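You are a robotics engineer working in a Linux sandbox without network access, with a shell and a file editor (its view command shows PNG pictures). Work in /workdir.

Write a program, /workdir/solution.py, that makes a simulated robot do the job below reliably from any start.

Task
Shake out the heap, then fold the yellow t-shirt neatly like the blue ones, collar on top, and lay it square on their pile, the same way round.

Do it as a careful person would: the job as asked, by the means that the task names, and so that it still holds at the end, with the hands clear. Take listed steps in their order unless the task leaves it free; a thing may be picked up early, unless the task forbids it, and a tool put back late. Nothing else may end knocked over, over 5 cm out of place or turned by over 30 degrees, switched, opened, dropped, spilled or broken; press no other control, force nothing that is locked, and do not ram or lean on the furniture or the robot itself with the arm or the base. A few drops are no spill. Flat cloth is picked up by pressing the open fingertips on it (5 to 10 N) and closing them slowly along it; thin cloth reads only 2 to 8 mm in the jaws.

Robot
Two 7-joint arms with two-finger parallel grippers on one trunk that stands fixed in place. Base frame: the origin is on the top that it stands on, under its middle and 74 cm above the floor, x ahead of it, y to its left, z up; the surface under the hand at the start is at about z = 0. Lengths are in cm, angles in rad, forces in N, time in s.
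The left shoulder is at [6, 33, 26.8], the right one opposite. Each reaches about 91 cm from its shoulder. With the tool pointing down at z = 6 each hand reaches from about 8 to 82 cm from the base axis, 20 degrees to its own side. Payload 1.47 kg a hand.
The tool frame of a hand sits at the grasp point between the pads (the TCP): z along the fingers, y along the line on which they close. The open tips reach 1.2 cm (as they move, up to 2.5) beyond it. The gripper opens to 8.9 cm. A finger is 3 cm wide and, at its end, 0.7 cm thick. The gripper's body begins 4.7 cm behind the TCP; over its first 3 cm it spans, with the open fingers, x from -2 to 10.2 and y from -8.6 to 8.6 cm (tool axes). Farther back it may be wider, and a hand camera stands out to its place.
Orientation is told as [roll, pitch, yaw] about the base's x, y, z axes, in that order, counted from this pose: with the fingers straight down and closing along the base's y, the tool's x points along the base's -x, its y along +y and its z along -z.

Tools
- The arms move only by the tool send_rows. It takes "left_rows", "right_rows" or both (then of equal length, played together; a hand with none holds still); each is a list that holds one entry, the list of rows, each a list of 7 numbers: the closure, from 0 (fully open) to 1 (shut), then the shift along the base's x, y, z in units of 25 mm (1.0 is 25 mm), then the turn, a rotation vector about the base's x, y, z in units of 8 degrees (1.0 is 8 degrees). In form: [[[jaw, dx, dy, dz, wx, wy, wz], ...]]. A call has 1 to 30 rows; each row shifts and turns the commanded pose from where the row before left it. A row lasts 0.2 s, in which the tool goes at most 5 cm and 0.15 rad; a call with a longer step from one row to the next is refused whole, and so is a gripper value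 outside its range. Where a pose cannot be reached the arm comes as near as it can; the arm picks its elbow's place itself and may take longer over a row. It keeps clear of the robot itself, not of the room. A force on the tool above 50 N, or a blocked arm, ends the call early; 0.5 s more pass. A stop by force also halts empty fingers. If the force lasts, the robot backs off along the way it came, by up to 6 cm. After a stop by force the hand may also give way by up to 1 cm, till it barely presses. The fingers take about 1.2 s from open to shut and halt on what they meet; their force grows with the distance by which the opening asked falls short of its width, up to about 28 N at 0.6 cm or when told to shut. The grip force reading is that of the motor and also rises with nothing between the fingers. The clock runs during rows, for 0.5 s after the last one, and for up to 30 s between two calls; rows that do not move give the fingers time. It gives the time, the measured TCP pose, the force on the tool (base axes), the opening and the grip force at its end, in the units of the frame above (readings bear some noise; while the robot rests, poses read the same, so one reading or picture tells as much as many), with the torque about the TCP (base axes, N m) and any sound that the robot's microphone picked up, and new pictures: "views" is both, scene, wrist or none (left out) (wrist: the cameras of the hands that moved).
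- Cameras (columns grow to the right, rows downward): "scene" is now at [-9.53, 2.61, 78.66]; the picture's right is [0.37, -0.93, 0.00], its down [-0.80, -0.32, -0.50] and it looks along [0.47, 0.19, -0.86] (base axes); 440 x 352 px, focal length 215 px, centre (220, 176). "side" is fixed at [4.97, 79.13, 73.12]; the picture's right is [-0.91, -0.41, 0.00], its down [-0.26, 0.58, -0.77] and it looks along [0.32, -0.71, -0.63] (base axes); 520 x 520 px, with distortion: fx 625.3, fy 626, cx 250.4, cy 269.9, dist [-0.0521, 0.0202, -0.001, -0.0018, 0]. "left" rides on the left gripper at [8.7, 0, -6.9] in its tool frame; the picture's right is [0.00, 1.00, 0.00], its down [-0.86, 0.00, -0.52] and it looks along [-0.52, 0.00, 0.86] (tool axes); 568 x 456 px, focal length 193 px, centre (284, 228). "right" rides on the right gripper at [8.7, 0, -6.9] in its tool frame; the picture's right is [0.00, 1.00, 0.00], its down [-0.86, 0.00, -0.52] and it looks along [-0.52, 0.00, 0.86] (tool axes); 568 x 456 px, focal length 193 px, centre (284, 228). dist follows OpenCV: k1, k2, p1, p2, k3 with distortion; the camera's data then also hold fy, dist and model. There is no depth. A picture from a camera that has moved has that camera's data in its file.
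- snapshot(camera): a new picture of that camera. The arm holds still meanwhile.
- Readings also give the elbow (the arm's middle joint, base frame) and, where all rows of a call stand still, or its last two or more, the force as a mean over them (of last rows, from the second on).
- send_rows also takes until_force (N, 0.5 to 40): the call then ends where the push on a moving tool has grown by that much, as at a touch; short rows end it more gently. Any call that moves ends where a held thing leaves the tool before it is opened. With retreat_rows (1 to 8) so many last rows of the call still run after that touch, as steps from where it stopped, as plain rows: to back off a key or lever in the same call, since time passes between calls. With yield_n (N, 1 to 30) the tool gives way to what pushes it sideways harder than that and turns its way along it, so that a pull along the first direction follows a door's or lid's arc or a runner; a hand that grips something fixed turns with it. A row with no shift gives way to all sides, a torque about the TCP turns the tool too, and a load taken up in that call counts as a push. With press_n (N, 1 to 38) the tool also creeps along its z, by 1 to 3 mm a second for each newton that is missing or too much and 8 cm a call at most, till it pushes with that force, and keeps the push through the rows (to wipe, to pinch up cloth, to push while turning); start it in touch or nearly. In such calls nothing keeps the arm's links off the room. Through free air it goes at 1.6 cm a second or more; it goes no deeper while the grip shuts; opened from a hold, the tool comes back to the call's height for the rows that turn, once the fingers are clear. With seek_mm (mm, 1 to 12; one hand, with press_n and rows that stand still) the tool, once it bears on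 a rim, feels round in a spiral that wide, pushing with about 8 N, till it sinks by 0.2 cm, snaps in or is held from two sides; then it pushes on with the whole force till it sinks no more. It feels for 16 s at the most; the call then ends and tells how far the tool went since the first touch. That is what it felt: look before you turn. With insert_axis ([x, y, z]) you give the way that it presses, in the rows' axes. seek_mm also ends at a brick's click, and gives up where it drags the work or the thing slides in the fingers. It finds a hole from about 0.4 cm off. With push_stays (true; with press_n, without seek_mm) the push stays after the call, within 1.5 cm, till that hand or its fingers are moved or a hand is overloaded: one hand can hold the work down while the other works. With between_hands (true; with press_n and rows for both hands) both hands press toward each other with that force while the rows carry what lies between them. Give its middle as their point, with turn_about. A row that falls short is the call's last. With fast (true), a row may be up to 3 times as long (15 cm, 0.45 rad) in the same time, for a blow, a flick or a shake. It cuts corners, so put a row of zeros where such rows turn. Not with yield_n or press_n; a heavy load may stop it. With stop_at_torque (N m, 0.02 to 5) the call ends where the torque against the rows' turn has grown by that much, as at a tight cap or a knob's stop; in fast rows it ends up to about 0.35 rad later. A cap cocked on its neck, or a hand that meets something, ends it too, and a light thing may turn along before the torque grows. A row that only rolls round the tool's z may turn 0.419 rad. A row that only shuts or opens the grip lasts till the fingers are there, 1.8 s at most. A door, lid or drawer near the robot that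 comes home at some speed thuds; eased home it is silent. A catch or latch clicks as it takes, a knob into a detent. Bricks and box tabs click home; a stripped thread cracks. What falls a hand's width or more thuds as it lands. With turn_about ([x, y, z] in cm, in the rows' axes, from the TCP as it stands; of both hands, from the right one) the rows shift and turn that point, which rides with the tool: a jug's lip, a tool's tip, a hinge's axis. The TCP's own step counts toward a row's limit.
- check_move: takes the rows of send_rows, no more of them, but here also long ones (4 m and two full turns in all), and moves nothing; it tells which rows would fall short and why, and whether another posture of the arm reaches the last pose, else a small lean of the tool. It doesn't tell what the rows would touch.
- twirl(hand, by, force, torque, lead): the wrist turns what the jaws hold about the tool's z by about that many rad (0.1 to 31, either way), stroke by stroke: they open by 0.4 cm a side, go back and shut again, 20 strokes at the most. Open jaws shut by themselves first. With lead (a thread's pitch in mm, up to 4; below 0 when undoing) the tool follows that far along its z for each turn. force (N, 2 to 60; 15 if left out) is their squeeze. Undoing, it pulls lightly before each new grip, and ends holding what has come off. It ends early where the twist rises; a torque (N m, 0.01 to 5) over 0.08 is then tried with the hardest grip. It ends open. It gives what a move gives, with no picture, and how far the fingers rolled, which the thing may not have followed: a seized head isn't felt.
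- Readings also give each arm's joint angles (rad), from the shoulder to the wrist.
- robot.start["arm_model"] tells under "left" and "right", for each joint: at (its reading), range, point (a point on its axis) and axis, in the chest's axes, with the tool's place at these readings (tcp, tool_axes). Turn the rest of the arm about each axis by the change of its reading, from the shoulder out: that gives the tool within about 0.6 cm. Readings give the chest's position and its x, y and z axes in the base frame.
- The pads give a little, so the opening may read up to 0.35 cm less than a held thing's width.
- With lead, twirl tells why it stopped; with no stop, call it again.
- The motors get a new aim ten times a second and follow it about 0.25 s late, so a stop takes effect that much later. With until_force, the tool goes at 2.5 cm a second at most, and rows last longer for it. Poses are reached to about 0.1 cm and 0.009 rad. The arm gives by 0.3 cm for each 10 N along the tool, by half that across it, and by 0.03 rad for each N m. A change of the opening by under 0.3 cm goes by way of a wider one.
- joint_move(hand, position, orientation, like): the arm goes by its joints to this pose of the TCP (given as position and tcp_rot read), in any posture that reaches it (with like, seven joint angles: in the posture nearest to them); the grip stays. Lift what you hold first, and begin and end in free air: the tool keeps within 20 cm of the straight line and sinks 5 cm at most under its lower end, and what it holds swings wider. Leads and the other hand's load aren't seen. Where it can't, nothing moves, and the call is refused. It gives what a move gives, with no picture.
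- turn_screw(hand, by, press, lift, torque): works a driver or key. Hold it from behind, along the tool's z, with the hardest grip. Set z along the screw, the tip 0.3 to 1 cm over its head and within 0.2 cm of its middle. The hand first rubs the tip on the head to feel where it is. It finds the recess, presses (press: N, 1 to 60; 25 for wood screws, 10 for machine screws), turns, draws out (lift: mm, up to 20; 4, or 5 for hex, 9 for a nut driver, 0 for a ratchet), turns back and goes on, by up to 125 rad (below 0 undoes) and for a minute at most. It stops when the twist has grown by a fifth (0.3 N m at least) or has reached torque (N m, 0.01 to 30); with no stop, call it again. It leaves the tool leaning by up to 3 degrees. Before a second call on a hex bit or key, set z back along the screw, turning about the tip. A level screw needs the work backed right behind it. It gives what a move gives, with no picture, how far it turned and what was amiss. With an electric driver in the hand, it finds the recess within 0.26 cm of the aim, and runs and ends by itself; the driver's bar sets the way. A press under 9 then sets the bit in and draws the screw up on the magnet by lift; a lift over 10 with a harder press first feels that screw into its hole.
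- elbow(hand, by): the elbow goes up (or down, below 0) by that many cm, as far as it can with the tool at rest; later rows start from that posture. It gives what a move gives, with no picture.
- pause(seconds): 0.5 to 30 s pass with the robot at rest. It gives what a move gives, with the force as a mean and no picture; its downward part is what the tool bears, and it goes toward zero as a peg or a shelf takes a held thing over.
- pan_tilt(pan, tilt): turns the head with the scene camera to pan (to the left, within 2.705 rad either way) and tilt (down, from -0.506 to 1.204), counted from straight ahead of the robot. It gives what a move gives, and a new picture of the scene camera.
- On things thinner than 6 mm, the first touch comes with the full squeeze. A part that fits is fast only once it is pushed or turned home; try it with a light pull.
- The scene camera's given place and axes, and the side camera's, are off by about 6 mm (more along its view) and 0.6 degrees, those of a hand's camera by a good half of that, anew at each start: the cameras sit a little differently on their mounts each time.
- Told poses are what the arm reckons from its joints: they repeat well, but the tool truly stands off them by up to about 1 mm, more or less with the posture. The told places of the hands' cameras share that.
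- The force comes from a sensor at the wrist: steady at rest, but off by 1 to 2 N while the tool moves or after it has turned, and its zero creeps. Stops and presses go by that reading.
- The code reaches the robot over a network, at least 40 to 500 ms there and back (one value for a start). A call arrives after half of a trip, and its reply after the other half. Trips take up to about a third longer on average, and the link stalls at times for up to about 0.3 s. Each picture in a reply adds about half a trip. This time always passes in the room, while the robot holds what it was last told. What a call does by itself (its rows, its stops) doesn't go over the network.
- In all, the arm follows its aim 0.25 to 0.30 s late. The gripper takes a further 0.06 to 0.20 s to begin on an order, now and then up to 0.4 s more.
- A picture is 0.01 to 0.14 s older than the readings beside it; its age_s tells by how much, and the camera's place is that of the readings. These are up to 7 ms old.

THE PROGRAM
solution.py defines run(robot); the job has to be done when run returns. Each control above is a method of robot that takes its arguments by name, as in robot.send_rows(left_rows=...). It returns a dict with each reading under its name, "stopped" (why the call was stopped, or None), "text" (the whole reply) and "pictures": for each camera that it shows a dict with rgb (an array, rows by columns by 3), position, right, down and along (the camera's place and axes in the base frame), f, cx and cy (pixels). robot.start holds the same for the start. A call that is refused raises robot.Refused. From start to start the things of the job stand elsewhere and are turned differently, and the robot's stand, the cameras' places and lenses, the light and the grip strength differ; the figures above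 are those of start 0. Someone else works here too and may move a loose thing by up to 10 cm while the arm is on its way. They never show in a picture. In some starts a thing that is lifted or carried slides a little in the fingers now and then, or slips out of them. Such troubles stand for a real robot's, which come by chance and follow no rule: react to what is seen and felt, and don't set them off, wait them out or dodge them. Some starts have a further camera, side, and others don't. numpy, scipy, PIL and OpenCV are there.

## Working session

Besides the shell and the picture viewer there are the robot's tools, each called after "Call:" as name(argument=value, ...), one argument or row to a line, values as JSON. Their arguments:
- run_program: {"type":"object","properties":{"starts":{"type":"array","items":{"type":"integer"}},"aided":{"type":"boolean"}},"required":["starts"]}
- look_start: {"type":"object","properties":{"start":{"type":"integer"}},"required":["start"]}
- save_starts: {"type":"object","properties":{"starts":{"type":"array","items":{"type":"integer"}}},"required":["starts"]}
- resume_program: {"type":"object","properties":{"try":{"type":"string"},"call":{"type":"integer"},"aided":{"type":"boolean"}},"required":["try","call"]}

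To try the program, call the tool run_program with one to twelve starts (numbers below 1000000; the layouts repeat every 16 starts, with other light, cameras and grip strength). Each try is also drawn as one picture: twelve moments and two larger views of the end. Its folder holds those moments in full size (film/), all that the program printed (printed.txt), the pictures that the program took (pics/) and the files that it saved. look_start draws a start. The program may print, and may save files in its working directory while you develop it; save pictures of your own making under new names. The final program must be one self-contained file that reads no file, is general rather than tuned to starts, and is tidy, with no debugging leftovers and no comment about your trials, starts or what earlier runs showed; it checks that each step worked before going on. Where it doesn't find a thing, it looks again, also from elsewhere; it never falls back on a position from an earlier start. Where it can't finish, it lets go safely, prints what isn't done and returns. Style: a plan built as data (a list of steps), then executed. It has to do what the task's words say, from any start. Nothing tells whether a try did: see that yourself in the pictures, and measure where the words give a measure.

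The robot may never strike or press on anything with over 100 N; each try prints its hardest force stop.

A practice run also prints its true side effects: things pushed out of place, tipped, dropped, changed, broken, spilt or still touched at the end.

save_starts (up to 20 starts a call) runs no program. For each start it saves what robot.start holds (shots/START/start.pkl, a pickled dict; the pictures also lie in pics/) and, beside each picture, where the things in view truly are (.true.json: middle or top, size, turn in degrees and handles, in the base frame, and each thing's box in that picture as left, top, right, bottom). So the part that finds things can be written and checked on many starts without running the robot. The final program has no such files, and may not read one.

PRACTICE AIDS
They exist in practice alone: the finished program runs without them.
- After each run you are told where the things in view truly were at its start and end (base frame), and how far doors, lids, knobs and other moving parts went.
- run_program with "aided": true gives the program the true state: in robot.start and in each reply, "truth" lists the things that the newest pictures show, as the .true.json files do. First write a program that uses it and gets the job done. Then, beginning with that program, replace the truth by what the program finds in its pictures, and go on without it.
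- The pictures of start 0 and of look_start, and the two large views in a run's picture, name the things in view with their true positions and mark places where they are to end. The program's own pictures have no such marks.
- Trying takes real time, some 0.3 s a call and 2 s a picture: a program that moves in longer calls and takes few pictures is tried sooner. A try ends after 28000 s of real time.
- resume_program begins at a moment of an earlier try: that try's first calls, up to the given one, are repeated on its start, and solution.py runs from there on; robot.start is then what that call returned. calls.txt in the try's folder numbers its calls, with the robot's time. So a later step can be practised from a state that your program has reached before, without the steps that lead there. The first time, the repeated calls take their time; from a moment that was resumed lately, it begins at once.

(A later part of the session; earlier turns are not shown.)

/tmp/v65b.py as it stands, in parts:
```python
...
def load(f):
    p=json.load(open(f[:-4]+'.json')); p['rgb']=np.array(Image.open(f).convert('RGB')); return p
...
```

```bash
cd /workdir && cmp solution.py final_a.py && wc -l solution.py && python3 -c "import solution" && ls -d runs/04* | tail -3
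```

```text
1580 solution.py
runs/041_start80
runs/041_start88
runs/041_start92
```

Call:
run_program(
  starts=[97,98,99,100,101,102,103,104,105,106,107,108],
  aided=false,
)

```text
start 97: the program ran to its end; ended at 488 s after 196 calls; force stops 0; side effects: none; picture: runs/042_start97/film.png
truly, at the start (base frame, cm): yellow t-shirt middle [31.2, 6.6, 3.5], its own corners (two of the hem, then the upper outer ends) [[28.0, 10.3, 0.1], [32.1, 6.9, 0.1], [29.9, -5.0, 0.1], [27.9, 3.2, 0.1]], the middle of its top edge [29.5, 3.2, 5.8], 16% lying open; red link lead middle [39.8, -22.0, 0.3]; blue link lead middle [29.8, -20.0, 0.2]; red barrel plug middle [37.6, -29.3, 0.6], turned -3.0 degrees; red barrel plug middle [42.0, -29.3, 0.6], turned -176.0 degrees; blue barrel plug middle [32.0, -29.3, 0.6], turned 180.0 degrees; blue barrel plug middle [27.6, -29.3, 0.6], turned 0.0 degrees; white link lead middle [19.8, -22.5, 0.3]; white barrel plug middle [22.0, -29.3, 0.6], turned -175.0 degrees; white barrel plug middle [17.6, -29.3, 0.6], turned -4.0 degrees
truly, at the end (base frame, cm): yellow t-shirt middle [11.7, 62.9, 6.3], its own corners (two of the hem, then the upper outer ends) [[24.9, 60.8, 6.0], [22.5, 53.4, 6.1], [5.9, 61.1, 6.1], [12.1, 69.6, 5.9]], the middle of its top edge [21.1, 59.0, 5.6], 30% lying open; blue link lead middle [29.8, -20.0, 0.2]; red link lead middle [39.8, -22.0, 0.3]; blue barrel plug middle [32.0, -29.3, 0.6], turned 180.0 degrees; blue barrel plug middle [27.6, -29.3, 0.6], turned 0.0 degrees; red barrel plug middle [37.6, -29.3, 0.6], turned -3.0 degrees; white link lead middle [19.8, -22.5, 0.3]; folded blue t-shirt middle [12.8, 61.5, 4.0], turned -111.0 degrees; white barrel plug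 middle [22.0, -29.3, 0.6], turned -175.0 degrees; red barrel plug middle [42.0, -29.3, 0.6], turned -176.0 degrees; white barrel plug middle [17.6, -29.3, 0.6], turned -4.0 degrees; folded blue t-shirt middle [13.8, 61.8, 1.9], turned -114.0 degrees
see that it lies flat: the shirt is creased

start 98: the program ran to its end; ended at 407 s after 173 calls; force stops 0; side effects: none; picture: runs/042_start98/film.png
truly, at the start (base frame, cm): yellow t-shirt middle [29.2, -0.6, 3.5], its own corners (two of the hem, then the upper outer ends) [[25.1, 2.1, 0.1], [30.0, 0.0, 0.1], [31.3, -12.2, 0.1], [27.1, -4.8, 0.1]], the middle of its top edge [28.5, -4.4, 5.8], 16% lying open; blue link lead middle [29.8, -25.0, 0.2]; red link lead middle [39.8, -27.0, 0.3]; red barrel plug middle [37.6, -34.3, 0.6], turned -3.0 degrees; blue barrel plug middle [32.0, -34.3, 0.6], turned 180.0 degrees; red barrel plug middle [42.0, -34.3, 0.6], turned -176.0 degrees; blue barrel plug middle [27.6, -34.3, 0.6], turned 0.0 degrees; white link lead middle [19.8, -27.5, 0.3]; white barrel plug middle [22.0, -34.3, 0.6], turned -176.0 degrees; white barrel plug middle [17.6, -34.3, 0.6], turned -4.0 degrees
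truly, at the end (base frame, cm): yellow t-shirt middle [11.7, 57.6, 6.2], its own corners (two of the hem, then the upper outer ends) [[26.4, 59.0, 6.2], [23.0, 49.3, 6.8], [6.6, 54.1, 5.9], [10.8, 63.4, 6.5]], the middle of its top edge [20.8, 53.1, 5.7], 30% lying open; blue link lead middle [29.8, -25.0, 0.2]; red link lead middle [39.8, -27.0, 0.3]; folded blue t-shirt middle [12.8, 57.1, 4.0], turned -108.0 degrees; white link lead middle [19.8, -27.5, 0.3]; blue barrel plug middle [32.0, -34.3, 0.6], turned 180.0 degrees; blue barrel plug middle [27.6, -34.3, 0.6], turned 0.0 degrees; red barrel plug middle [37.6, -34.3, 0.6], turned -3.0 degrees; red barrel plug middle [42.0, -34.3, 0.6], turned -176.0 degrees; white barrel plug middle [22.0, -34.3, 0.6], turned -176.0 degrees; folded blue t-shirt middle [13.7, 57.2, 1.9], turned -110.0 degrees
see that it lies flat: the shirt is creased

start 99: the program ran to its end; ended at 462 s after 189 calls; force stops 0; side effects: none; picture: runs/042_start99/film.png
truly, at the start (base frame, cm): yellow t-shirt middle [33.4, 0.5, 3.5], its own corners (two of the hem, then the upper outer ends) [[30.0, 4.1, 0.1], [34.3, 0.9, 0.1], [32.9, -11.2, 0.1], [30.4, -3.1, 0.1]], the middle of its top edge [31.9, -3.0, 5.8], 16% lying open; blue link lead middle [34.8, -25.0, 0.2]; red link lead middle [44.8, -27.0, 0.3]; blue barrel plug middle [37.0, -34.3, 0.6], turned 180.0 degrees; red barrel plug middle [42.6, -34.3, 0.6], turned -3.0 degrees; blue barrel plug middle [32.6, -34.3, 0.6], turned 0.0 degrees; red barrel plug middle [47.0, -34.3, 0.6], turned -176.0 degrees; white link lead middle [24.8, -27.5, 0.3]; white barrel plug middle [27.0, -34.3, 0.6], turned -175.0 degrees; white barrel plug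 middle [22.6, -34.3, 0.6], turned -4.0 degrees
truly, at the end (base frame, cm): yellow t-shirt middle [15.3, 66.9, 6.3], its own corners (two of the hem, then the upper outer ends) [[28.0, 64.0, 6.5], [25.3, 58.5, 6.4], [13.3, 60.4, 5.9], [13.3, 69.2, 6.2]], the middle of its top edge [24.6, 61.8, 5.7], 29% lying open; blue link lead middle [34.8, -25.0, 0.2]; white link lead middle [24.8, -27.5, 0.3]; folded blue t-shirt middle [15.7, 66.5, 4.0], turned -116.0 degrees; red link lead middle [44.8, -27.0, 0.3]; blue barrel plug middle [32.6, -34.3, 0.6], turned 0.0 degrees; white barrel plug middle [27.0, -34.3, 0.6], turned -175.0 degrees; blue barrel plug middle [37.0, -34.3, 0.6], turned 180.0 degrees; folded blue t-shirt middle [16.7, 66.9, 1.9], turned -119.0 degrees; white barrel plug middle [22.6, -34.3, 0.6], turned -4.0 degrees; red barrel plug middle [42.6, -34.3, 0.6], turned -3.0 degrees
see that it lies flat: a corner of the hem is turned in

start 100: the program ran to its end; ended at 432 s after 158 calls; force stops 0; side effects: none; picture: runs/042_start100/film.png
truly, at the start (base frame, cm): yellow t-shirt middle [29.8, 7.6, 3.5], its own corners (two of the hem, then the upper outer ends) [[27.0, 11.6, 0.1], [30.8, 7.8, 0.1], [27.4, -3.9, 0.1], [26.2, 4.4, 0.1]], the middle of its top edge [27.8, 4.3, 5.8], 16% lying open; red link lead middle [39.8, -22.0, 0.3]; blue link lead middle [29.8, -20.0, 0.2]; red barrel plug middle [37.6, -29.3, 0.6], turned -3.0 degrees; red barrel plug middle [42.0, -29.3, 0.6], turned -176.0 degrees; blue barrel plug middle [32.0, -29.3, 0.6], turned 180.0 degrees; blue barrel plug middle [27.6, -29.3, 0.6], turned 0.0 degrees; white link lead middle [19.8, -22.5, 0.3]; white barrel plug middle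 [22.0, -29.3, 0.6], turned -176.0 degrees; white barrel plug middle [17.6, -29.3, 0.6], turned -4.0 degrees
truly, at the end (base frame, cm): yellow t-shirt middle [10.5, 74.2, 6.2], its own corners (two of the hem, then the upper outer ends) [[21.6, 77.1, 5.9], [22.9, 70.6, 5.9], [10.2, 67.3, 6.0], [9.6, 80.5, 5.9]], the middle of its top edge [21.7, 74.2, 5.8], 28% lying open; blue link lead middle [29.8, -20.0, 0.2]; red link lead middle [39.8, -22.0, 0.3]; blue barrel plug middle [32.0, -29.3, 0.6], turned 180.0 degrees; blue barrel plug middle [27.6, -29.3, 0.6], turned 0.0 degrees; red barrel plug middle [37.6, -29.3, 0.6], turned -3.0 degrees; folded blue t-shirt middle [10.2, 73.8, 4.0], turned -89.0 degrees; white link lead middle [19.8, -22.5, 0.3]; white barrel plug middle [22.0, -29.3, 0.6], turned -176.0 degrees; red barrel plug middle [42.0, -29.3, 0.6], turned -176.0 degrees; white barrel plug middle [17.6, -29.3, 0.6], turned -4.0 degrees; folded blue t-shirt middle [11.0, 74.2, 1.9], turned -92.0 degrees

start 101: the program ran to its end; ended at 507 s after 198 calls; force stops 0; side effects: none; picture: runs/042_start101/film.png
truly, at the start (base frame, cm): yellow t-shirt middle [30.1, 0.9, 3.5], its own corners (two of the hem, then the upper outer ends) [[27.7, 5.1, 0.1], [31.1, 1.0, 0.1], [26.6, -10.3, 0.1], [26.3, -1.9, 0.1]], the middle of its top edge [27.8, -2.2, 5.8], 16% lying open; blue link lead middle [29.8, -25.0, 0.2]; red link lead middle [39.8, -27.0, 0.3]; blue barrel plug middle [32.0, -34.3, 0.6], turned 180.0 degrees; red barrel plug middle [37.6, -34.3, 0.6], turned -3.0 degrees; blue barrel plug middle [27.6, -34.3, 0.6], turned 0.0 degrees; white link lead middle [19.8, -27.5, 0.3]; red barrel plug middle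 [42.0, -34.3, 0.6], turned -176.0 degrees; white barrel plug middle [22.0, -34.3, 0.6], turned -175.0 degrees; white barrel plug middle [17.6, -34.3, 0.6], turned -4.0 degrees
truly, at the end (base frame, cm): yellow t-shirt middle [6.1, 66.9, 6.2], its own corners (two of the hem, then the upper outer ends) [[20.8, 69.0, 5.7], [20.5, 62.0, 5.3], [2.3, 62.6, 6.4], [1.8, 71.8, 5.9]], the middle of its top edge [14.8, 65.7, 5.6], 30% lying open; blue link lead middle [29.8, -25.0, 0.2]; red link lead middle [39.8, -27.0, 0.3]; white link lead middle [19.8, -27.5, 0.3]; blue barrel plug middle [32.0, -34.3, 0.6], turned 180.0 degrees; blue barrel plug middle [27.6, -34.3, 0.6], turned 0.0 degrees; red barrel plug middle [37.6, -34.3, 0.6], turned -3.0 degrees; white barrel plug middle [22.0, -34.3, 0.6], turned -175.0 degrees; red barrel plug middle [42.0, -34.3, 0.6], turned -176.0 degrees
see that it lies flat: the shirt is creased

start 102: the program ran to its end; ended at 428 s after 169 calls; force stops 0; side effects: none; picture: runs/042_start102/film.png
truly, at the start (base frame, cm): yellow t-shirt middle [30.6, 9.0, 3.5], its own corners (two of the hem, then the upper outer ends) [[27.8, 12.9, 0.1], [31.6, 9.2, 0.1], [28.4, -2.5, 0.1], [27.2, 5.8, 0.1]], the middle of its top edge [28.7, 5.7, 5.8], 16% lying open; red link lead middle [39.8, -17.0, 0.3]; blue link lead middle [29.8, -15.0, 0.2]; red barrel plug middle [42.0, -24.3, 0.6], turned -176.0 degrees; red barrel plug middle [37.6, -24.3, 0.6], turned -3.0 degrees; blue barrel plug middle [32.0, -24.3, 0.6], turned 180.0 degrees; blue barrel plug middle [27.6, -24.3, 0.6], turned 0.0 degrees; white link lead middle [19.8, -17.5, 0.3]; white barrel plug middle [22.0, -24.3, 0.6], turned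 -175.0 degrees
truly, at the end (base frame, cm): yellow t-shirt middle [12.4, 75.3, 6.3], its own corners (two of the hem, then the upper outer ends) [[23.8, 81.9, 5.9], [26.5, 74.4, 6.2], [12.1, 68.1, 5.9], [5.3, 81.4, 5.9]], the middle of its top edge [22.6, 78.6, 5.6], 29% lying open; blue link lead middle [29.8, -15.0, 0.2]; blue barrel plug middle [32.0, -24.3, 0.6], turned 180.0 degrees; blue barrel plug middle [27.6, -24.3, 0.6], turned 176.0 degrees; red barrel plug middle [37.6, -24.3, 0.6], turned -3.0 degrees; red link lead middle [39.8, -17.0, 0.3]; white barrel plug middle [22.0, -24.3, 0.6], turned -175.0 degrees; red barrel plug middle [42.0, -24.3, 0.6], turned -176.0 degrees; white link lead middle [19.8, -17.5, 0.3]; folded blue t-shirt middle [13.1, 76.0, 4.0], turned -67.0 degrees; white barrel plug middle [17.6, -24.3, 0.6], turned -4.0 degrees; folded blue t-shirt middle [13.9, 76.9, 1.9], turned -70.0 degrees
lay it on the pile: stopped in row 2 (left hand): the held thing left the tool; the commanded pose is now the measured one

start 103: the program ran to its end; ended at 417 s after 158 calls; force stops 0; side effects: none; picture: runs/042_start103/film.png
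truly, at the start (base frame, cm): yellow t-shirt middle [28.0, -2.5, 3.5], its own corners (two of the hem, then the upper outer ends) [[25.2, 1.4, 0.1], [29.0, -2.3, 0.1], [25.9, -14.0, 0.1], [24.6, -5.7, 0.1]], the middle of its top edge [26.1, -5.8, 5.8], 16% lying open; blue link lead middle [34.8, -30.0, 0.2]; red link lead middle [44.8, -32.0, 0.3]; blue barrel plug middle [37.0, -39.3, 0.6], turned 180.0 degrees; red barrel plug middle [42.6, -39.3, 0.6], turned -3.0 degrees; blue barrel plug middle [32.6, -39.3, 0.6], turned 0.0 degrees; white link lead middle [24.8, -32.5, 0.3]; red barrel plug middle [47.0, -39.3, 0.6], turned -176.0 degrees; white barrel plug middle [27.0, -39.3, 0.6], turned -175.0 degrees; white barrel plug middle [22.6, -39.3, 0.6], turned -4.0 degrees
truly, at the end (base frame, cm): yellow t-shirt middle [11.8, 63.1, 6.2], its own corners (two of the hem, then the upper outer ends) [[21.0, 71.8, 5.9], [26.4, 62.2, 6.0], [11.2, 57.7, 5.9], [8.5, 70.0, 5.9]], the middle of its top edge [22.1, 66.6, 5.6], 30% lying open; blue link lead middle [34.8, -30.0, 0.2]; folded blue t-shirt middle [12.7, 62.7, 4.0], turned -70.0 degrees; white link lead middle [24.8, -32.5, 0.3]; red link lead middle [44.8, -32.0, 0.3]; folded blue t-shirt middle [13.5, 63.9, 1.9], turned -72.0 degrees

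start 104: the program ran to its end; ended at 363 s after 145 calls; force stops 0; side effects: none; picture: runs/042_start104/film.png
truly, at the start (base frame, cm): yellow t-shirt middle [25.2, 34.9, 3.5], its own corners (two of the hem, then the upper outer ends) [[23.3, 39.4, 0.1], [26.2, 35.0, 0.1], [20.7, 24.1, 0.1], [21.1, 32.5, 0.1]], the middle of its top edge [22.6, 32.1, 5.8], 16% lying open; red barrel plug middle [47.0, 0.7, 0.6], turned -176.0 degrees; red barrel plug middle [42.6, 0.7, 0.6], turned -3.0 degrees; red link lead middle [44.8, 8.0, 0.3]; blue barrel plug middle [37.0, 0.7, 0.6], turned 180.0 degrees; blue barrel plug middle [32.6, 0.7, 0.6], turned 0.0 degrees; blue link lead middle [34.8, 10.0, 0.2]; white barrel plug middle [27.0, 0.7, 0.6], turned -176.0 degrees; white link lead middle [24.8, 7.5, 0.3]; wiring chart middle [61.2, -30.0, 13.3], turned -90.0 degrees
truly, at the end (base frame, cm): yellow t-shirt middle [15.7, 96.2, 6.3], its own corners (two of the hem, then the upper outer ends) [[27.1, 97.5, 6.0], [27.8, 91.5, 6.4], [13.1, 89.9, 6.0], [14.2, 101.5, 5.9]], the middle of its top edge [26.1, 94.9, 5.8], 28% lying open; folded blue t-shirt middle [16.6, 96.3, 4.0], turned -91.0 degrees; blue barrel plug middle [32.6, 0.7, 0.6], turned 179.0 degrees; white barrel plug middle [27.0, 0.7, 0.6], turned -176.0 degrees; blue barrel plug middle [37.0, 0.7, 0.6], turned 180.0 degrees; wiring chart middle [61.2, -30.0, 13.3], turned -90.0 degrees

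start 105: the program ran to its end; ended at 487 s after 191 calls; force stops 0; side effects: none; picture: runs/042_start105/film.png
truly, at the start (base frame, cm): yellow t-shirt middle [25.0, 8.4, 3.5], its own corners (two of the hem, then the upper outer ends) [[21.8, 12.0, 0.1], [26.0, 8.7, 0.1], [24.0, -3.3, 0.1], [21.9, 4.8, 0.1]], the middle of its top edge [23.4, 4.9, 5.8], 16% lying open; red link lead middle [39.8, -22.0, 0.3]; blue link lead middle [29.8, -20.0, 0.2]; red barrel plug middle [37.6, -29.3, 0.6], turned -3.0 degrees; red barrel plug middle [42.0, -29.3, 0.6], turned -176.0 degrees; blue barrel plug middle [32.0, -29.3, 0.6], turned 180.0 degrees; blue barrel plug middle [27.6, -29.3, 0.6], turned 0.0 degrees; white link lead middle [19.8, -22.5, 0.3]; white barrel plug middle [22.0, -29.3, 0.6], turned -176.0 degrees
truly, at the end (base frame, cm): yellow t-shirt middle [10.3, 74.9, 6.4], its own corners (two of the hem, then the upper outer ends) [[22.7, 75.0, 6.0], [20.8, 68.2, 6.3], [4.5, 69.4, 6.2], [10.1, 79.2, 5.6]], the middle of its top edge [20.3, 70.3, 6.1], 29% lying open; blue link lead middle [29.8, -20.0, 0.2]; red link lead middle [39.8, -22.0, 0.3]; blue barrel plug middle [32.0, -29.3, 0.6], turned 180.0 degrees; blue barrel plug middle [27.6, -29.3, 0.6], turned 0.0 degrees; folded blue t-shirt middle [10.9, 74.3, 4.0], turned -108.0 degrees; red barrel plug middle [37.6, -29.3, 0.6], turned -3.0 degrees; white link lead middle [19.8, -22.5, 0.3]; red barrel plug middle [42.0, -29.3, 0.6], turned -176.0 degrees; white barrel plug middle [22.0, -29.3, 0.6], turned -176.0 degrees; white barrel plug middle [17.6, -29.3, 0.6], turned -4.0 degrees; folded blue t-shirt middle [11.9, 74.4, 1.9], turned -111.0 degrees
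see that it lies flat: the shirt is creased

start 106: the program ran to its end; ended at 391 s after 156 calls; force stops 0; side effects: none; picture: runs/042_start106/film.png
truly, at the start (base frame, cm): yellow t-shirt middle [35.4, 1.3, 3.5], its own corners (two of the hem, then the upper outer ends) [[33.3, 5.7, 0.1], [36.5, 1.4, 0.1], [31.4, -9.7, 0.1], [31.5, -1.3, 0.1]], the middle of its top edge [33.0, -1.6, 5.8], 17% lying open; blue link lead middle [34.8, -25.0, 0.2]; red link lead middle [44.8, -27.0, 0.3]; blue barrel plug middle [37.0, -34.3, 0.6], turned 180.0 degrees; red barrel plug middle [42.6, -34.3, 0.6], turned -3.0 degrees; blue barrel plug middle [32.6, -34.3, 0.6], turned 0.0 degrees; red barrel plug middle [47.0, -34.3, 0.6], turned -176.0 degrees; white link lead middle [24.8, -27.5, 0.3]; white barrel plug middle [27.0, -34.3, 0.6], turned -175.0 degrees; white barrel plug middle [22.6, -34.3, 0.6], turned -4.0 degrees
truly, at the end (base frame, cm): yellow t-shirt middle [13.7, 64.8, 6.2], its own corners (two of the hem, then the upper outer ends) [[26.4, 62.7, 5.7], [23.2, 54.6, 6.6], [9.5, 59.8, 5.9], [11.6, 67.7, 5.5]], the middle of its top edge [23.8, 60.7, 5.7], 30% lying open; blue link lead middle [34.8, -25.0, 0.2]; white link lead middle [24.8, -27.5, 0.3]; folded blue t-shirt middle [14.5, 64.1, 4.0], turned -115.0 degrees; red link lead middle [44.8, -27.0, 0.3]; blue barrel plug middle [32.6, -34.3, 0.6], turned 0.0 degrees; blue barrel plug middle [37.0, -34.3, 0.6], turned 180.0 degrees; white barrel plug middle [27.0, -34.3, 0.6], turned -175.0 degrees; folded blue t-shirt middle [15.5, 64.6, 1.9], turned -117.0 degrees; white barrel plug middle [22.6, -34.3, 0.6], turned -4.0 degrees; red barrel plug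 middle [42.6, -34.3, 0.6], turned -3.0 degrees

start 107: the program ran to its end; ended at 1198 s after 506 calls; force stops 1, the hardest at 50 N; side effects: none; picture: runs/042_start107/film.png
truly, at the start (base frame, cm): yellow t-shirt middle [31.3, -12.5, 3.5], its own corners (two of the hem, then the upper outer ends) [[27.8, -9.1, 0.1], [32.2, -12.1, 0.1], [31.1, -24.2, 0.1], [28.4, -16.3, 0.1]], the middle of its top edge [29.9, -16.1, 5.8], 16% lying open; red barrel plug middle [37.6, -44.3, 0.6], turned -3.0 degrees; red barrel plug middle [42.0, -44.3, 0.6], turned -176.0 degrees; blue barrel plug middle [32.0, -44.3, 0.6], turned 180.0 degrees; blue barrel plug middle [27.6, -44.3, 0.6], turned 0.0 degrees; red link lead middle [39.8, -37.0, 0.3]; white barrel plug middle [22.0, -44.3, 0.6], turned -176.0 degrees; blue link lead middle [29.8, -35.0, 0.2]; wiring chart middle [56.2, -75.0, 13.3], turned -90.0 degrees; white barrel plug middle [17.6, -44.3, 0.6], turned -4.0 degrees; white link lead middle [19.8, -37.5, 0.3]
truly, at the end (base frame, cm): yellow t-shirt middle [11.2, 57.7, 6.2], its own corners (two of the hem, then the upper outer ends) [[23.5, 64.7, 5.4], [26.0, 56.6, 5.9], [9.2, 53.7, 5.5], [5.8, 62.2, 6.6]], the middle of its top edge [21.3, 59.2, 5.6], 30% lying open; folded blue t-shirt middle [11.7, 57.5, 4.0], turned -79.0 degrees; blue link lead middle [29.8, -35.0, 0.2]; folded blue t-shirt middle [14.1, 58.8, 1.9], turned -80.0 degrees
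see that it is folded neatly: the collar is not in the middle
see that it lies flat: the shirt lies with its front up
lay it out by the sleeves: stopped in row 4 (right hand): the held thing left the tool; the commanded pose is now the measured one
lay it out by the sleeves: stopped in row 7 (right hand): the force on the tool passed its limit at 50 N (the readings are from after the stop); the commanded pose is now the measured one
see that it lies flat: the shirt lies with its front up
lay it out by the sleeves: the collar does not lie free

start 108: the program ran to its end; ended at 347 s after 149 calls; force stops 0; side effects: none; picture: runs/042_start108/film.png
truly, at the start (base frame, cm): yellow t-shirt middle [25.8, 37.3, 3.5], its own corners (two of the hem, then the upper outer ends) [[24.5, 42.0, 0.1], [26.8, 37.2, 0.1], [19.8, 27.2, 0.1], [21.4, 35.5, 0.1]], the middle of its top edge [22.8, 34.9, 5.8], 17% lying open; red link lead middle [44.8, 8.0, 0.3]; red barrel plug middle [47.0, 0.7, 0.6], turned -176.0 degrees; red barrel plug middle [42.6, 0.7, 0.6], turned -3.0 degrees; blue link lead middle [34.8, 10.0, 0.2]; blue barrel plug middle [37.0, 0.7, 0.6], turned 180.0 degrees; blue barrel plug middle [32.6, 0.7, 0.6], turned 0.0 degrees; white barrel plug middle [27.0, 0.7, 0.6], turned -176.0 degrees; white link lead middle [24.8, 7.5, 0.3]
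truly, at the end (base frame, cm): yellow t-shirt middle [14.7, 99.3, 6.2], its own corners (two of the hem, then the upper outer ends) [[26.0, 95.5, 6.3], [24.3, 89.0, 6.2], [11.9, 95.4, 5.6], [12.3, 105.9, 5.6]], the middle of its top edge [24.0, 94.1, 5.8], 30% lying open; blue barrel plug middle [32.6, 0.7, 0.6], turned 1.0 degrees; blue barrel plug middle [37.0, 0.7, 0.6], turned 0.0 degrees; wiring chart middle [61.2, -30.0, 13.3], turned -90.0 degrees
```

```bash
cd /workdir && ls runs/042_start97 runs/042_start97/film && ls runs/042_start97/pics | tail -12; for s in $(seq 97 108); do echo == $s; cat runs/042_start$s/printed.txt; done
```

```text
runs/042_start97:
calls.txt
film
film.png
pics
printed.txt
solution.py

runs/042_start97/film:
00_0s.png
01_27s.png
02_56s.png
03_81s.png
04_107s.png
05_138s.png
06_176s.png
07_218s.png
08_275s.png
09_324s.png
10_402s.png
11_488s.png
210_left.json
210_left.png
219_left.json
219_left.png
221_left.json
221_left.png
228_left.json
228_left.png
235_left.json
235_left.png
237_left.json
237_left.png
== 97
see that it lies flat: the shirt is creased
== 98
see that it lies flat: the shirt is creased
== 99
see that it lies flat: a corner of the hem is turned in
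== 100
== 101
see that it lies flat: the shirt is creased
== 102
lay it on the pile: stopped in row 2 (left hand): the held thing left the tool; the commanded pose is now the measured one
== 103
== 104
== 105
see that it lies flat: the shirt is creased
== 106
== 107
see that it is folded neatly: the collar is not in the middle
see that it lies flat: the shirt lies with its front up
lay it out by the sleeves: stopped in row 4 (right hand): the held thing left the tool; the commanded pose is now the measured one
lay it out by the sleeves: stopped in row 7 (right hand): the force on the tool passed its limit at 50 N (the readings are from after the stop); the commanded pose is now the measured one
see that it lies flat: the shirt lies with its front up
lay it out by the sleeves: the collar does not lie free
== 108
```

View /workdir/runs/042_start97/film.png

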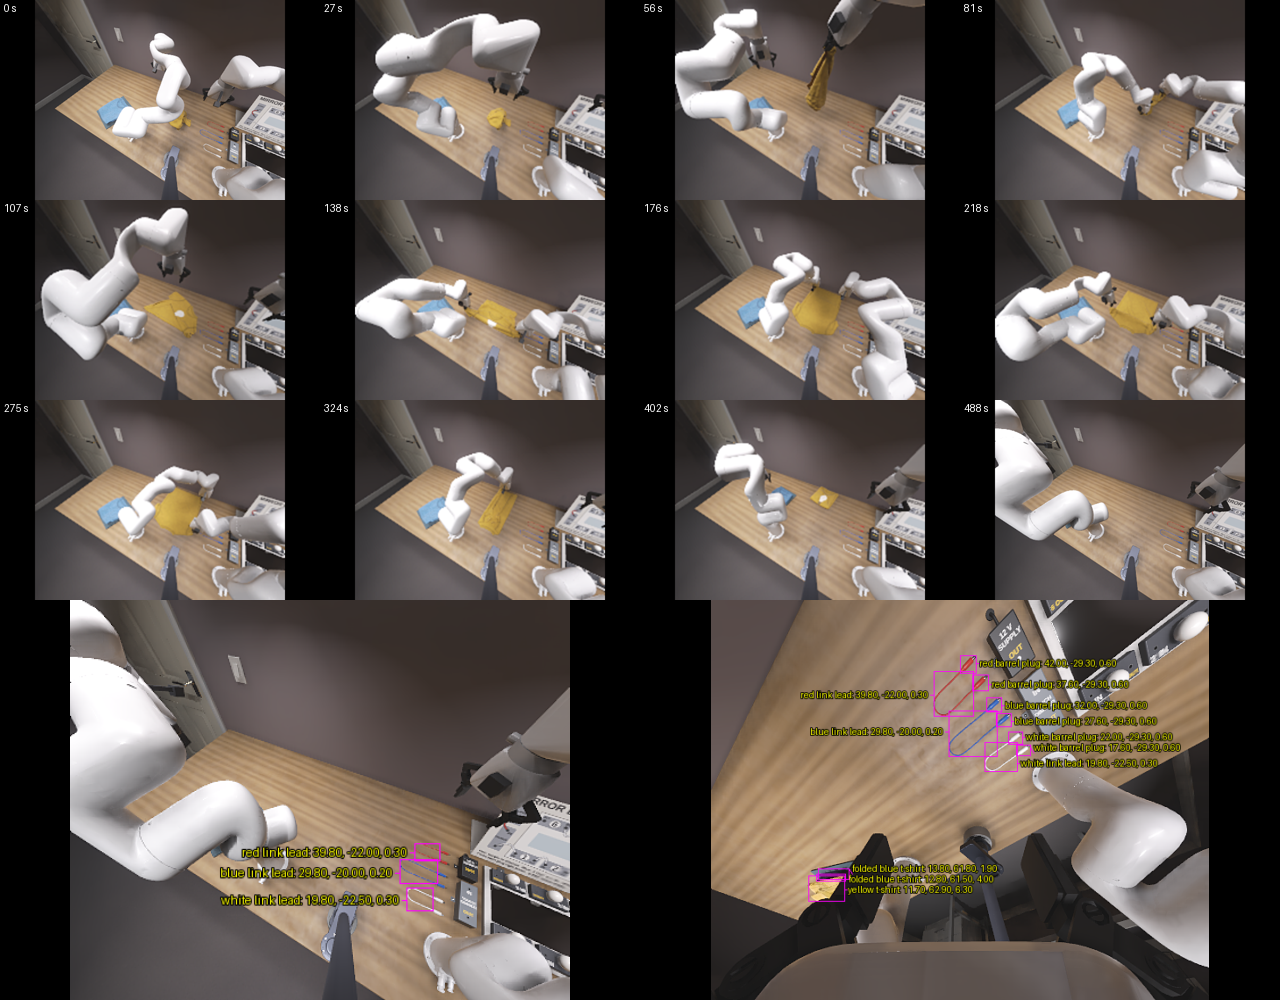

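```bash
cd /workdir && grep -n "def check_pile" -A48 solution.py; grep -n "def see_load" -A60 solution.py
```

```text
1471:def check_pile(job):
1472-    """The shirt must not have slid off on the way."""
1473-    (seen, likeness), home = see_load(job, job.board.centre, job.board.angle), job.table.home
1474-    allowed = 2.0 if likeness > CLEAR_OUTLINE else 4.0
1475-    overhang = max(seen.length - home.length, seen.width - home.width)
1476-    flaw = job.worst("pile", {"the shirt has slid on the pile": overhang / allowed}, 1.0)
1477-    if flaw:
1478-        raise start_anew(job, flaw)
1479-
1480-
1481-def make_room(job):
1482-    """Before the shirt is spread anew, it is taken off the pile and the pile is put back."""
1483-    if job.load:
1484-        on_top = job.see_shirt(job.board.centre, PILE_TOP).mask & job.board.mask(-7.0)
1485-        if on_top.any():
1486-            spot, aside = MAP_XY[on_top].mean(0), job.table.site.place(job.table.site.length / 4)
1487-            hand = "right" if from_shoulder("right", spot) < 70.0 else "left"
1488-            job.arms.travel({OTHER[hand]: job.parked(OTHER[hand], spot)})
1489-            job.pinch({hand: job.grip(hand, spot, np.zeros(2), 0.0, [(at(aside, 14.0), 0.0)], strictness=0.0)}, PILE_TOP + 0.5)
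1490-            job.carry([{hand: job.arms.pose[hand].but(p=p)} for p in (at(spot, 42.0), at(aside, 42.0), at(aside, 14.0))])
1491-            job.put_down([hand])
1492-        job.see_shirt(job.table.site.centre)
1493-        job.load = None
1494-    if job.pile_out:
1495-        return_pile(job)
1496-
1497-
1498-# ---------------------------------------------------------------- the plan
1499-
1500-Step = namedtuple("Step", "name action after_setback")
1501-MOST_REPEATS, MOST_SETBACKS, MOST_SHAKES = 3, 40, 20
1502-
1503-PLAN = [
1504-    Step("look over the table", survey, PERSIST),
1505-    Step("have the pile out of the way", make_room, PERSIST),
1506-    Step("pick up the heap", pick_up, AGAIN),
1507-    Step("shake it out", shake_out, ANEW),
1508-    Step("trail it on the table", trail_out, ANEW),
1509-    Step("take its lowest corner", take_lowest, ANEW),
1510-    Step("lay it out corner to corner", lay_corner_to_corner, ANEW),
1511-    Step("lay it out by the sleeves", lay_by_sleeves, ANEW),
1512-    Step("lay it flat by the hem", lay_by_hem, ANEW),
1513-    Step("see that it lies flat", check_flat, AGAIN),
1514-    Step("fold in the right side", fold_right_side, AGAIN),
1515-    Step("fold in the left side", fold_left_side, AGAIN),
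1516-    Step("fold the collar end over", fold_across, AGAIN),
1517-    Step("see that it is folded neatly", check_packet, AGAIN),
1518-    Step("bring the pile up to it", fetch_pile, AGAIN),
1519-    Step("lay it on the pile", load_pile, ANEW),
1437:def see_load(job, centre, about):
1438-    """Looks at the pile with the yellow shirt on it, and from other places too while glare blurs its outline. Gives
1439-    the Box round all that is seen of them, and how like the folded shirt's the outline is."""
1440-    height, home = PILE_TOP + FOLDED_HEIGHT, job.table.home
1441-    for centre in [centre, *SEARCH[::-1]]:
1442-        sights = []
1443-        for ahead in (0.0, 13.0, 25.0, 0.0):
1444-            view = job.look(centre, height=44.0, nod=0.12, back=-ahead).at_height(height)
1445-            shirt = view.shirt(pale=True)
1446-            if shirt is None:
1447-                continue
1448-            load = Box.around(shirt.outline, about)
1449-            expected = Box(load.centre, load.angle, job.packet.length, job.packet.width)
1450-            sights.append(Sight(shirt.likeness(expected.mask()), view, shirt, load))
1451-            best = max(sights, key=lambda sight: sight.likeness)
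1452-            if best.likeness > CLEAR_OUTLINE and np.linalg.norm(best.load.centre - centre) < 7.0:
1453-                break
1454-            centre = best.load.centre
1455-        if sights:
1456-            likeness, job.view, job.shirt, job.load = best
1457-            seen = find_board(job.view, job.shirt, height, about)
1458-            job.board = Box(seen.place((seen.length - home.length) / 2), seen.angle, home.length, home.width)
1459-            return seen, likeness
1460-    raise Setback("the pile is not to be seen")
1461-
1462-
1463-def return_pile(job):
1464-    """The pile is pushed back to where it lay."""
1465-    if not lies_at(job.board, job.table.home, 1.6, 0.09):
1466-        see_board(job, job.board.centre, job.board.angle)
1467-        move_board(job, job.table.home)
1468-    job.pile_out = False
1469-
1470-
1471-def check_pile(job):
1472-    """The shirt must not have slid off on the way."""
1473-    (seen, likeness), home = see_load(job, job.board.centre, job.board.angle), job.table.home
1474-    allowed = 2.0 if likeness > CLEAR_OUTLINE else 4.0
1475-    overhang = max(seen.length - home.length, seen.width - home.width)
1476-    flaw = job.worst("pile", {"the shirt has slid on the pile": overhang / allowed}, 1.0)
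1477-    if flaw:
1478-        raise start_anew(job, flaw)
1479-
1480-
1481-def make_room(job):
1482-    """Before the shirt is spread anew, it is taken off the pile and the pile is put back."""
1483-    if job.load:
1484-        on_top = job.see_shirt(job.board.centre, PILE_TOP).mask & job.board.mask(-7.0)
1485-        if on_top.any():
1486-            spot, aside = MAP_XY[on_top].mean(0), job.table.site.place(job.table.site.length / 4)
1487-            hand = "right" if from_shoulder("right", spot) < 70.0 else "left"
1488-            job.arms.travel({OTHER[hand]: job.parked(OTHER[hand], spot)})
1489-            job.pinch({hand: job.grip(hand, spot, np.zeros(2), 0.0, [(at(aside, 14.0), 0.0)], strictness=0.0)}, PILE_TOP + 0.5)
1490-            job.carry([{hand: job.arms.pose[hand].but(p=p)} for p in (at(spot, 42.0), at(aside, 42.0), at(aside, 14.0))])
1491-            job.put_down([hand])
1492-        job.see_shirt(job.table.site.centre)
1493-        job.load = None
1494-    if job.pile_out:
1495-        return_pile(job)
1496-
1497-
```

```bash
cd /workdir && for s in $(seq 97 108); do echo $s $(ls runs/042_start$s/pics/*.png | tail -5 | xargs -n1 basename); done; cat runs/042_start97/pics/237_left.json
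```

```text
97 219_left.png 221_left.png 228_left.png 235_left.png 237_left.png
98 193_left.png 195_left.png 202_left.png 209_left.png 211_left.png
99 211_left.png 213_left.png 220_left.png 227_left.png 229_left.png
100 178_left.png 180_left.png 187_left.png 193_left.png 195_left.png
101 229_left.png 231_left.png 233_left.png 235_left.png 237_left.png
102 189_left.png 191_left.png 198_left.png 205_left.png 207_left.png
103 177_left.png 180_left.png 187_left.png 194_left.png 196_left.png
104 162_left.png 164_left.png 171_left.png 177_left.png 179_left.png
105 213_left.png 215_left.png 222_left.png 228_left.png 230_left.png
106 176_left.png 178_left.png 185_left.png 191_left.png 193_left.png
107 545_left.png 547_left.png 553_left.png 560_left.png 562_left.png
108 166_left.png 168_left.png 175_left.png 181_left.png 183_left.png
{"position": [21.2, 61.7, 54.4], "right": [-0.0073, -1.0, 0.0019], "down": [-0.9112, 0.0075, 0.4119], "along": [-0.4119, 0.0013, -0.9112], "f": 192.9, "cx": 284.0, "cy": 228.0, "age_s": 0.033}
```

```bash
mkdir -p /tmp/v && cd /workdir && cat > /tmp/ends.py <<'E'
import sys, glob, json, numpy as np, cv2
from PIL import Image
run=sys.argv[1]; starts=[int(a) for a in sys.argv[3:]]
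homes={0:(14.3,94.5,12),1:(12.8,61.8,-22),2:(13.5,57.2,-19),3:(16.3,66.3,-27),4:(9.6,74.1,0),5:(7.9,66.4,-4),6:(13,76.3,22),7:(12.3,63.3,19),8:(17,96.6,-2),9:(11.2,74.3,-19),10:(14.7,64.4,-26),11:(13.6,58,11),12:(15.4,99.1,-23),13:(11.5,67.9,-27),14:(18.5,66.3,-11),15:(12.8,77.1,-11)}
tiles=[]
for s in starts:
    f=sorted(glob.glob(f'runs/{run}_start{s}/pics/*_left.png'),key=lambda p:int(p.split('/')[-1].split('_')[0]))[-1]
    c=json.load(open(f[:-4]+'.json')); im=np.array(Image.open(f).convert('RGB'))
    hx,hy,ha=homes[s%16]; a=np.radians(ha); S=11; N=420
    v,u=np.mgrid[0:N,0:N]; fw=(N/2-v)/S; lf=(N/2-u)/S
    P=np.stack([hx+fw*np.cos(a)-lf*np.sin(a),hy+fw*np.sin(a)+lf*np.cos(a),np.full(fw.shape,6.2)],-1)-np.array(c['position'])
    d=P@np.array(c['along']); mx=(c['cx']+c['f']*(P@np.array(c['right']))/d).astype('f4'); my=(c['cy']+c['f']*(P@np.array(c['down']))/d).astype('f4')
    t=cv2.remap(im,mx,my,cv2.INTER_CUBIC)
    cv2.putText(t,str(s),(5,20),0,0.7,(255,255,255),2)
    cv2.line(t,(10,N-10),(10+5*S,N-10),(255,255,255),2)
    tiles.append(t)
while len(tiles)%3: tiles.append(np.zeros_like(tiles[0]))
Image.fromarray(np.vstack([np.hstack(tiles[i:i+3]) for i in range(0,len(tiles),3)])).save(sys.argv[2])
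E
python3 /tmp/ends.py 042 /tmp/v/ends_a.png 97 98 99 100 101 102 && python3 /tmp/ends.py 042 /tmp/v/ends_b.png 103 104 105 106 107 108 && echo ok
```

```text
ok
```

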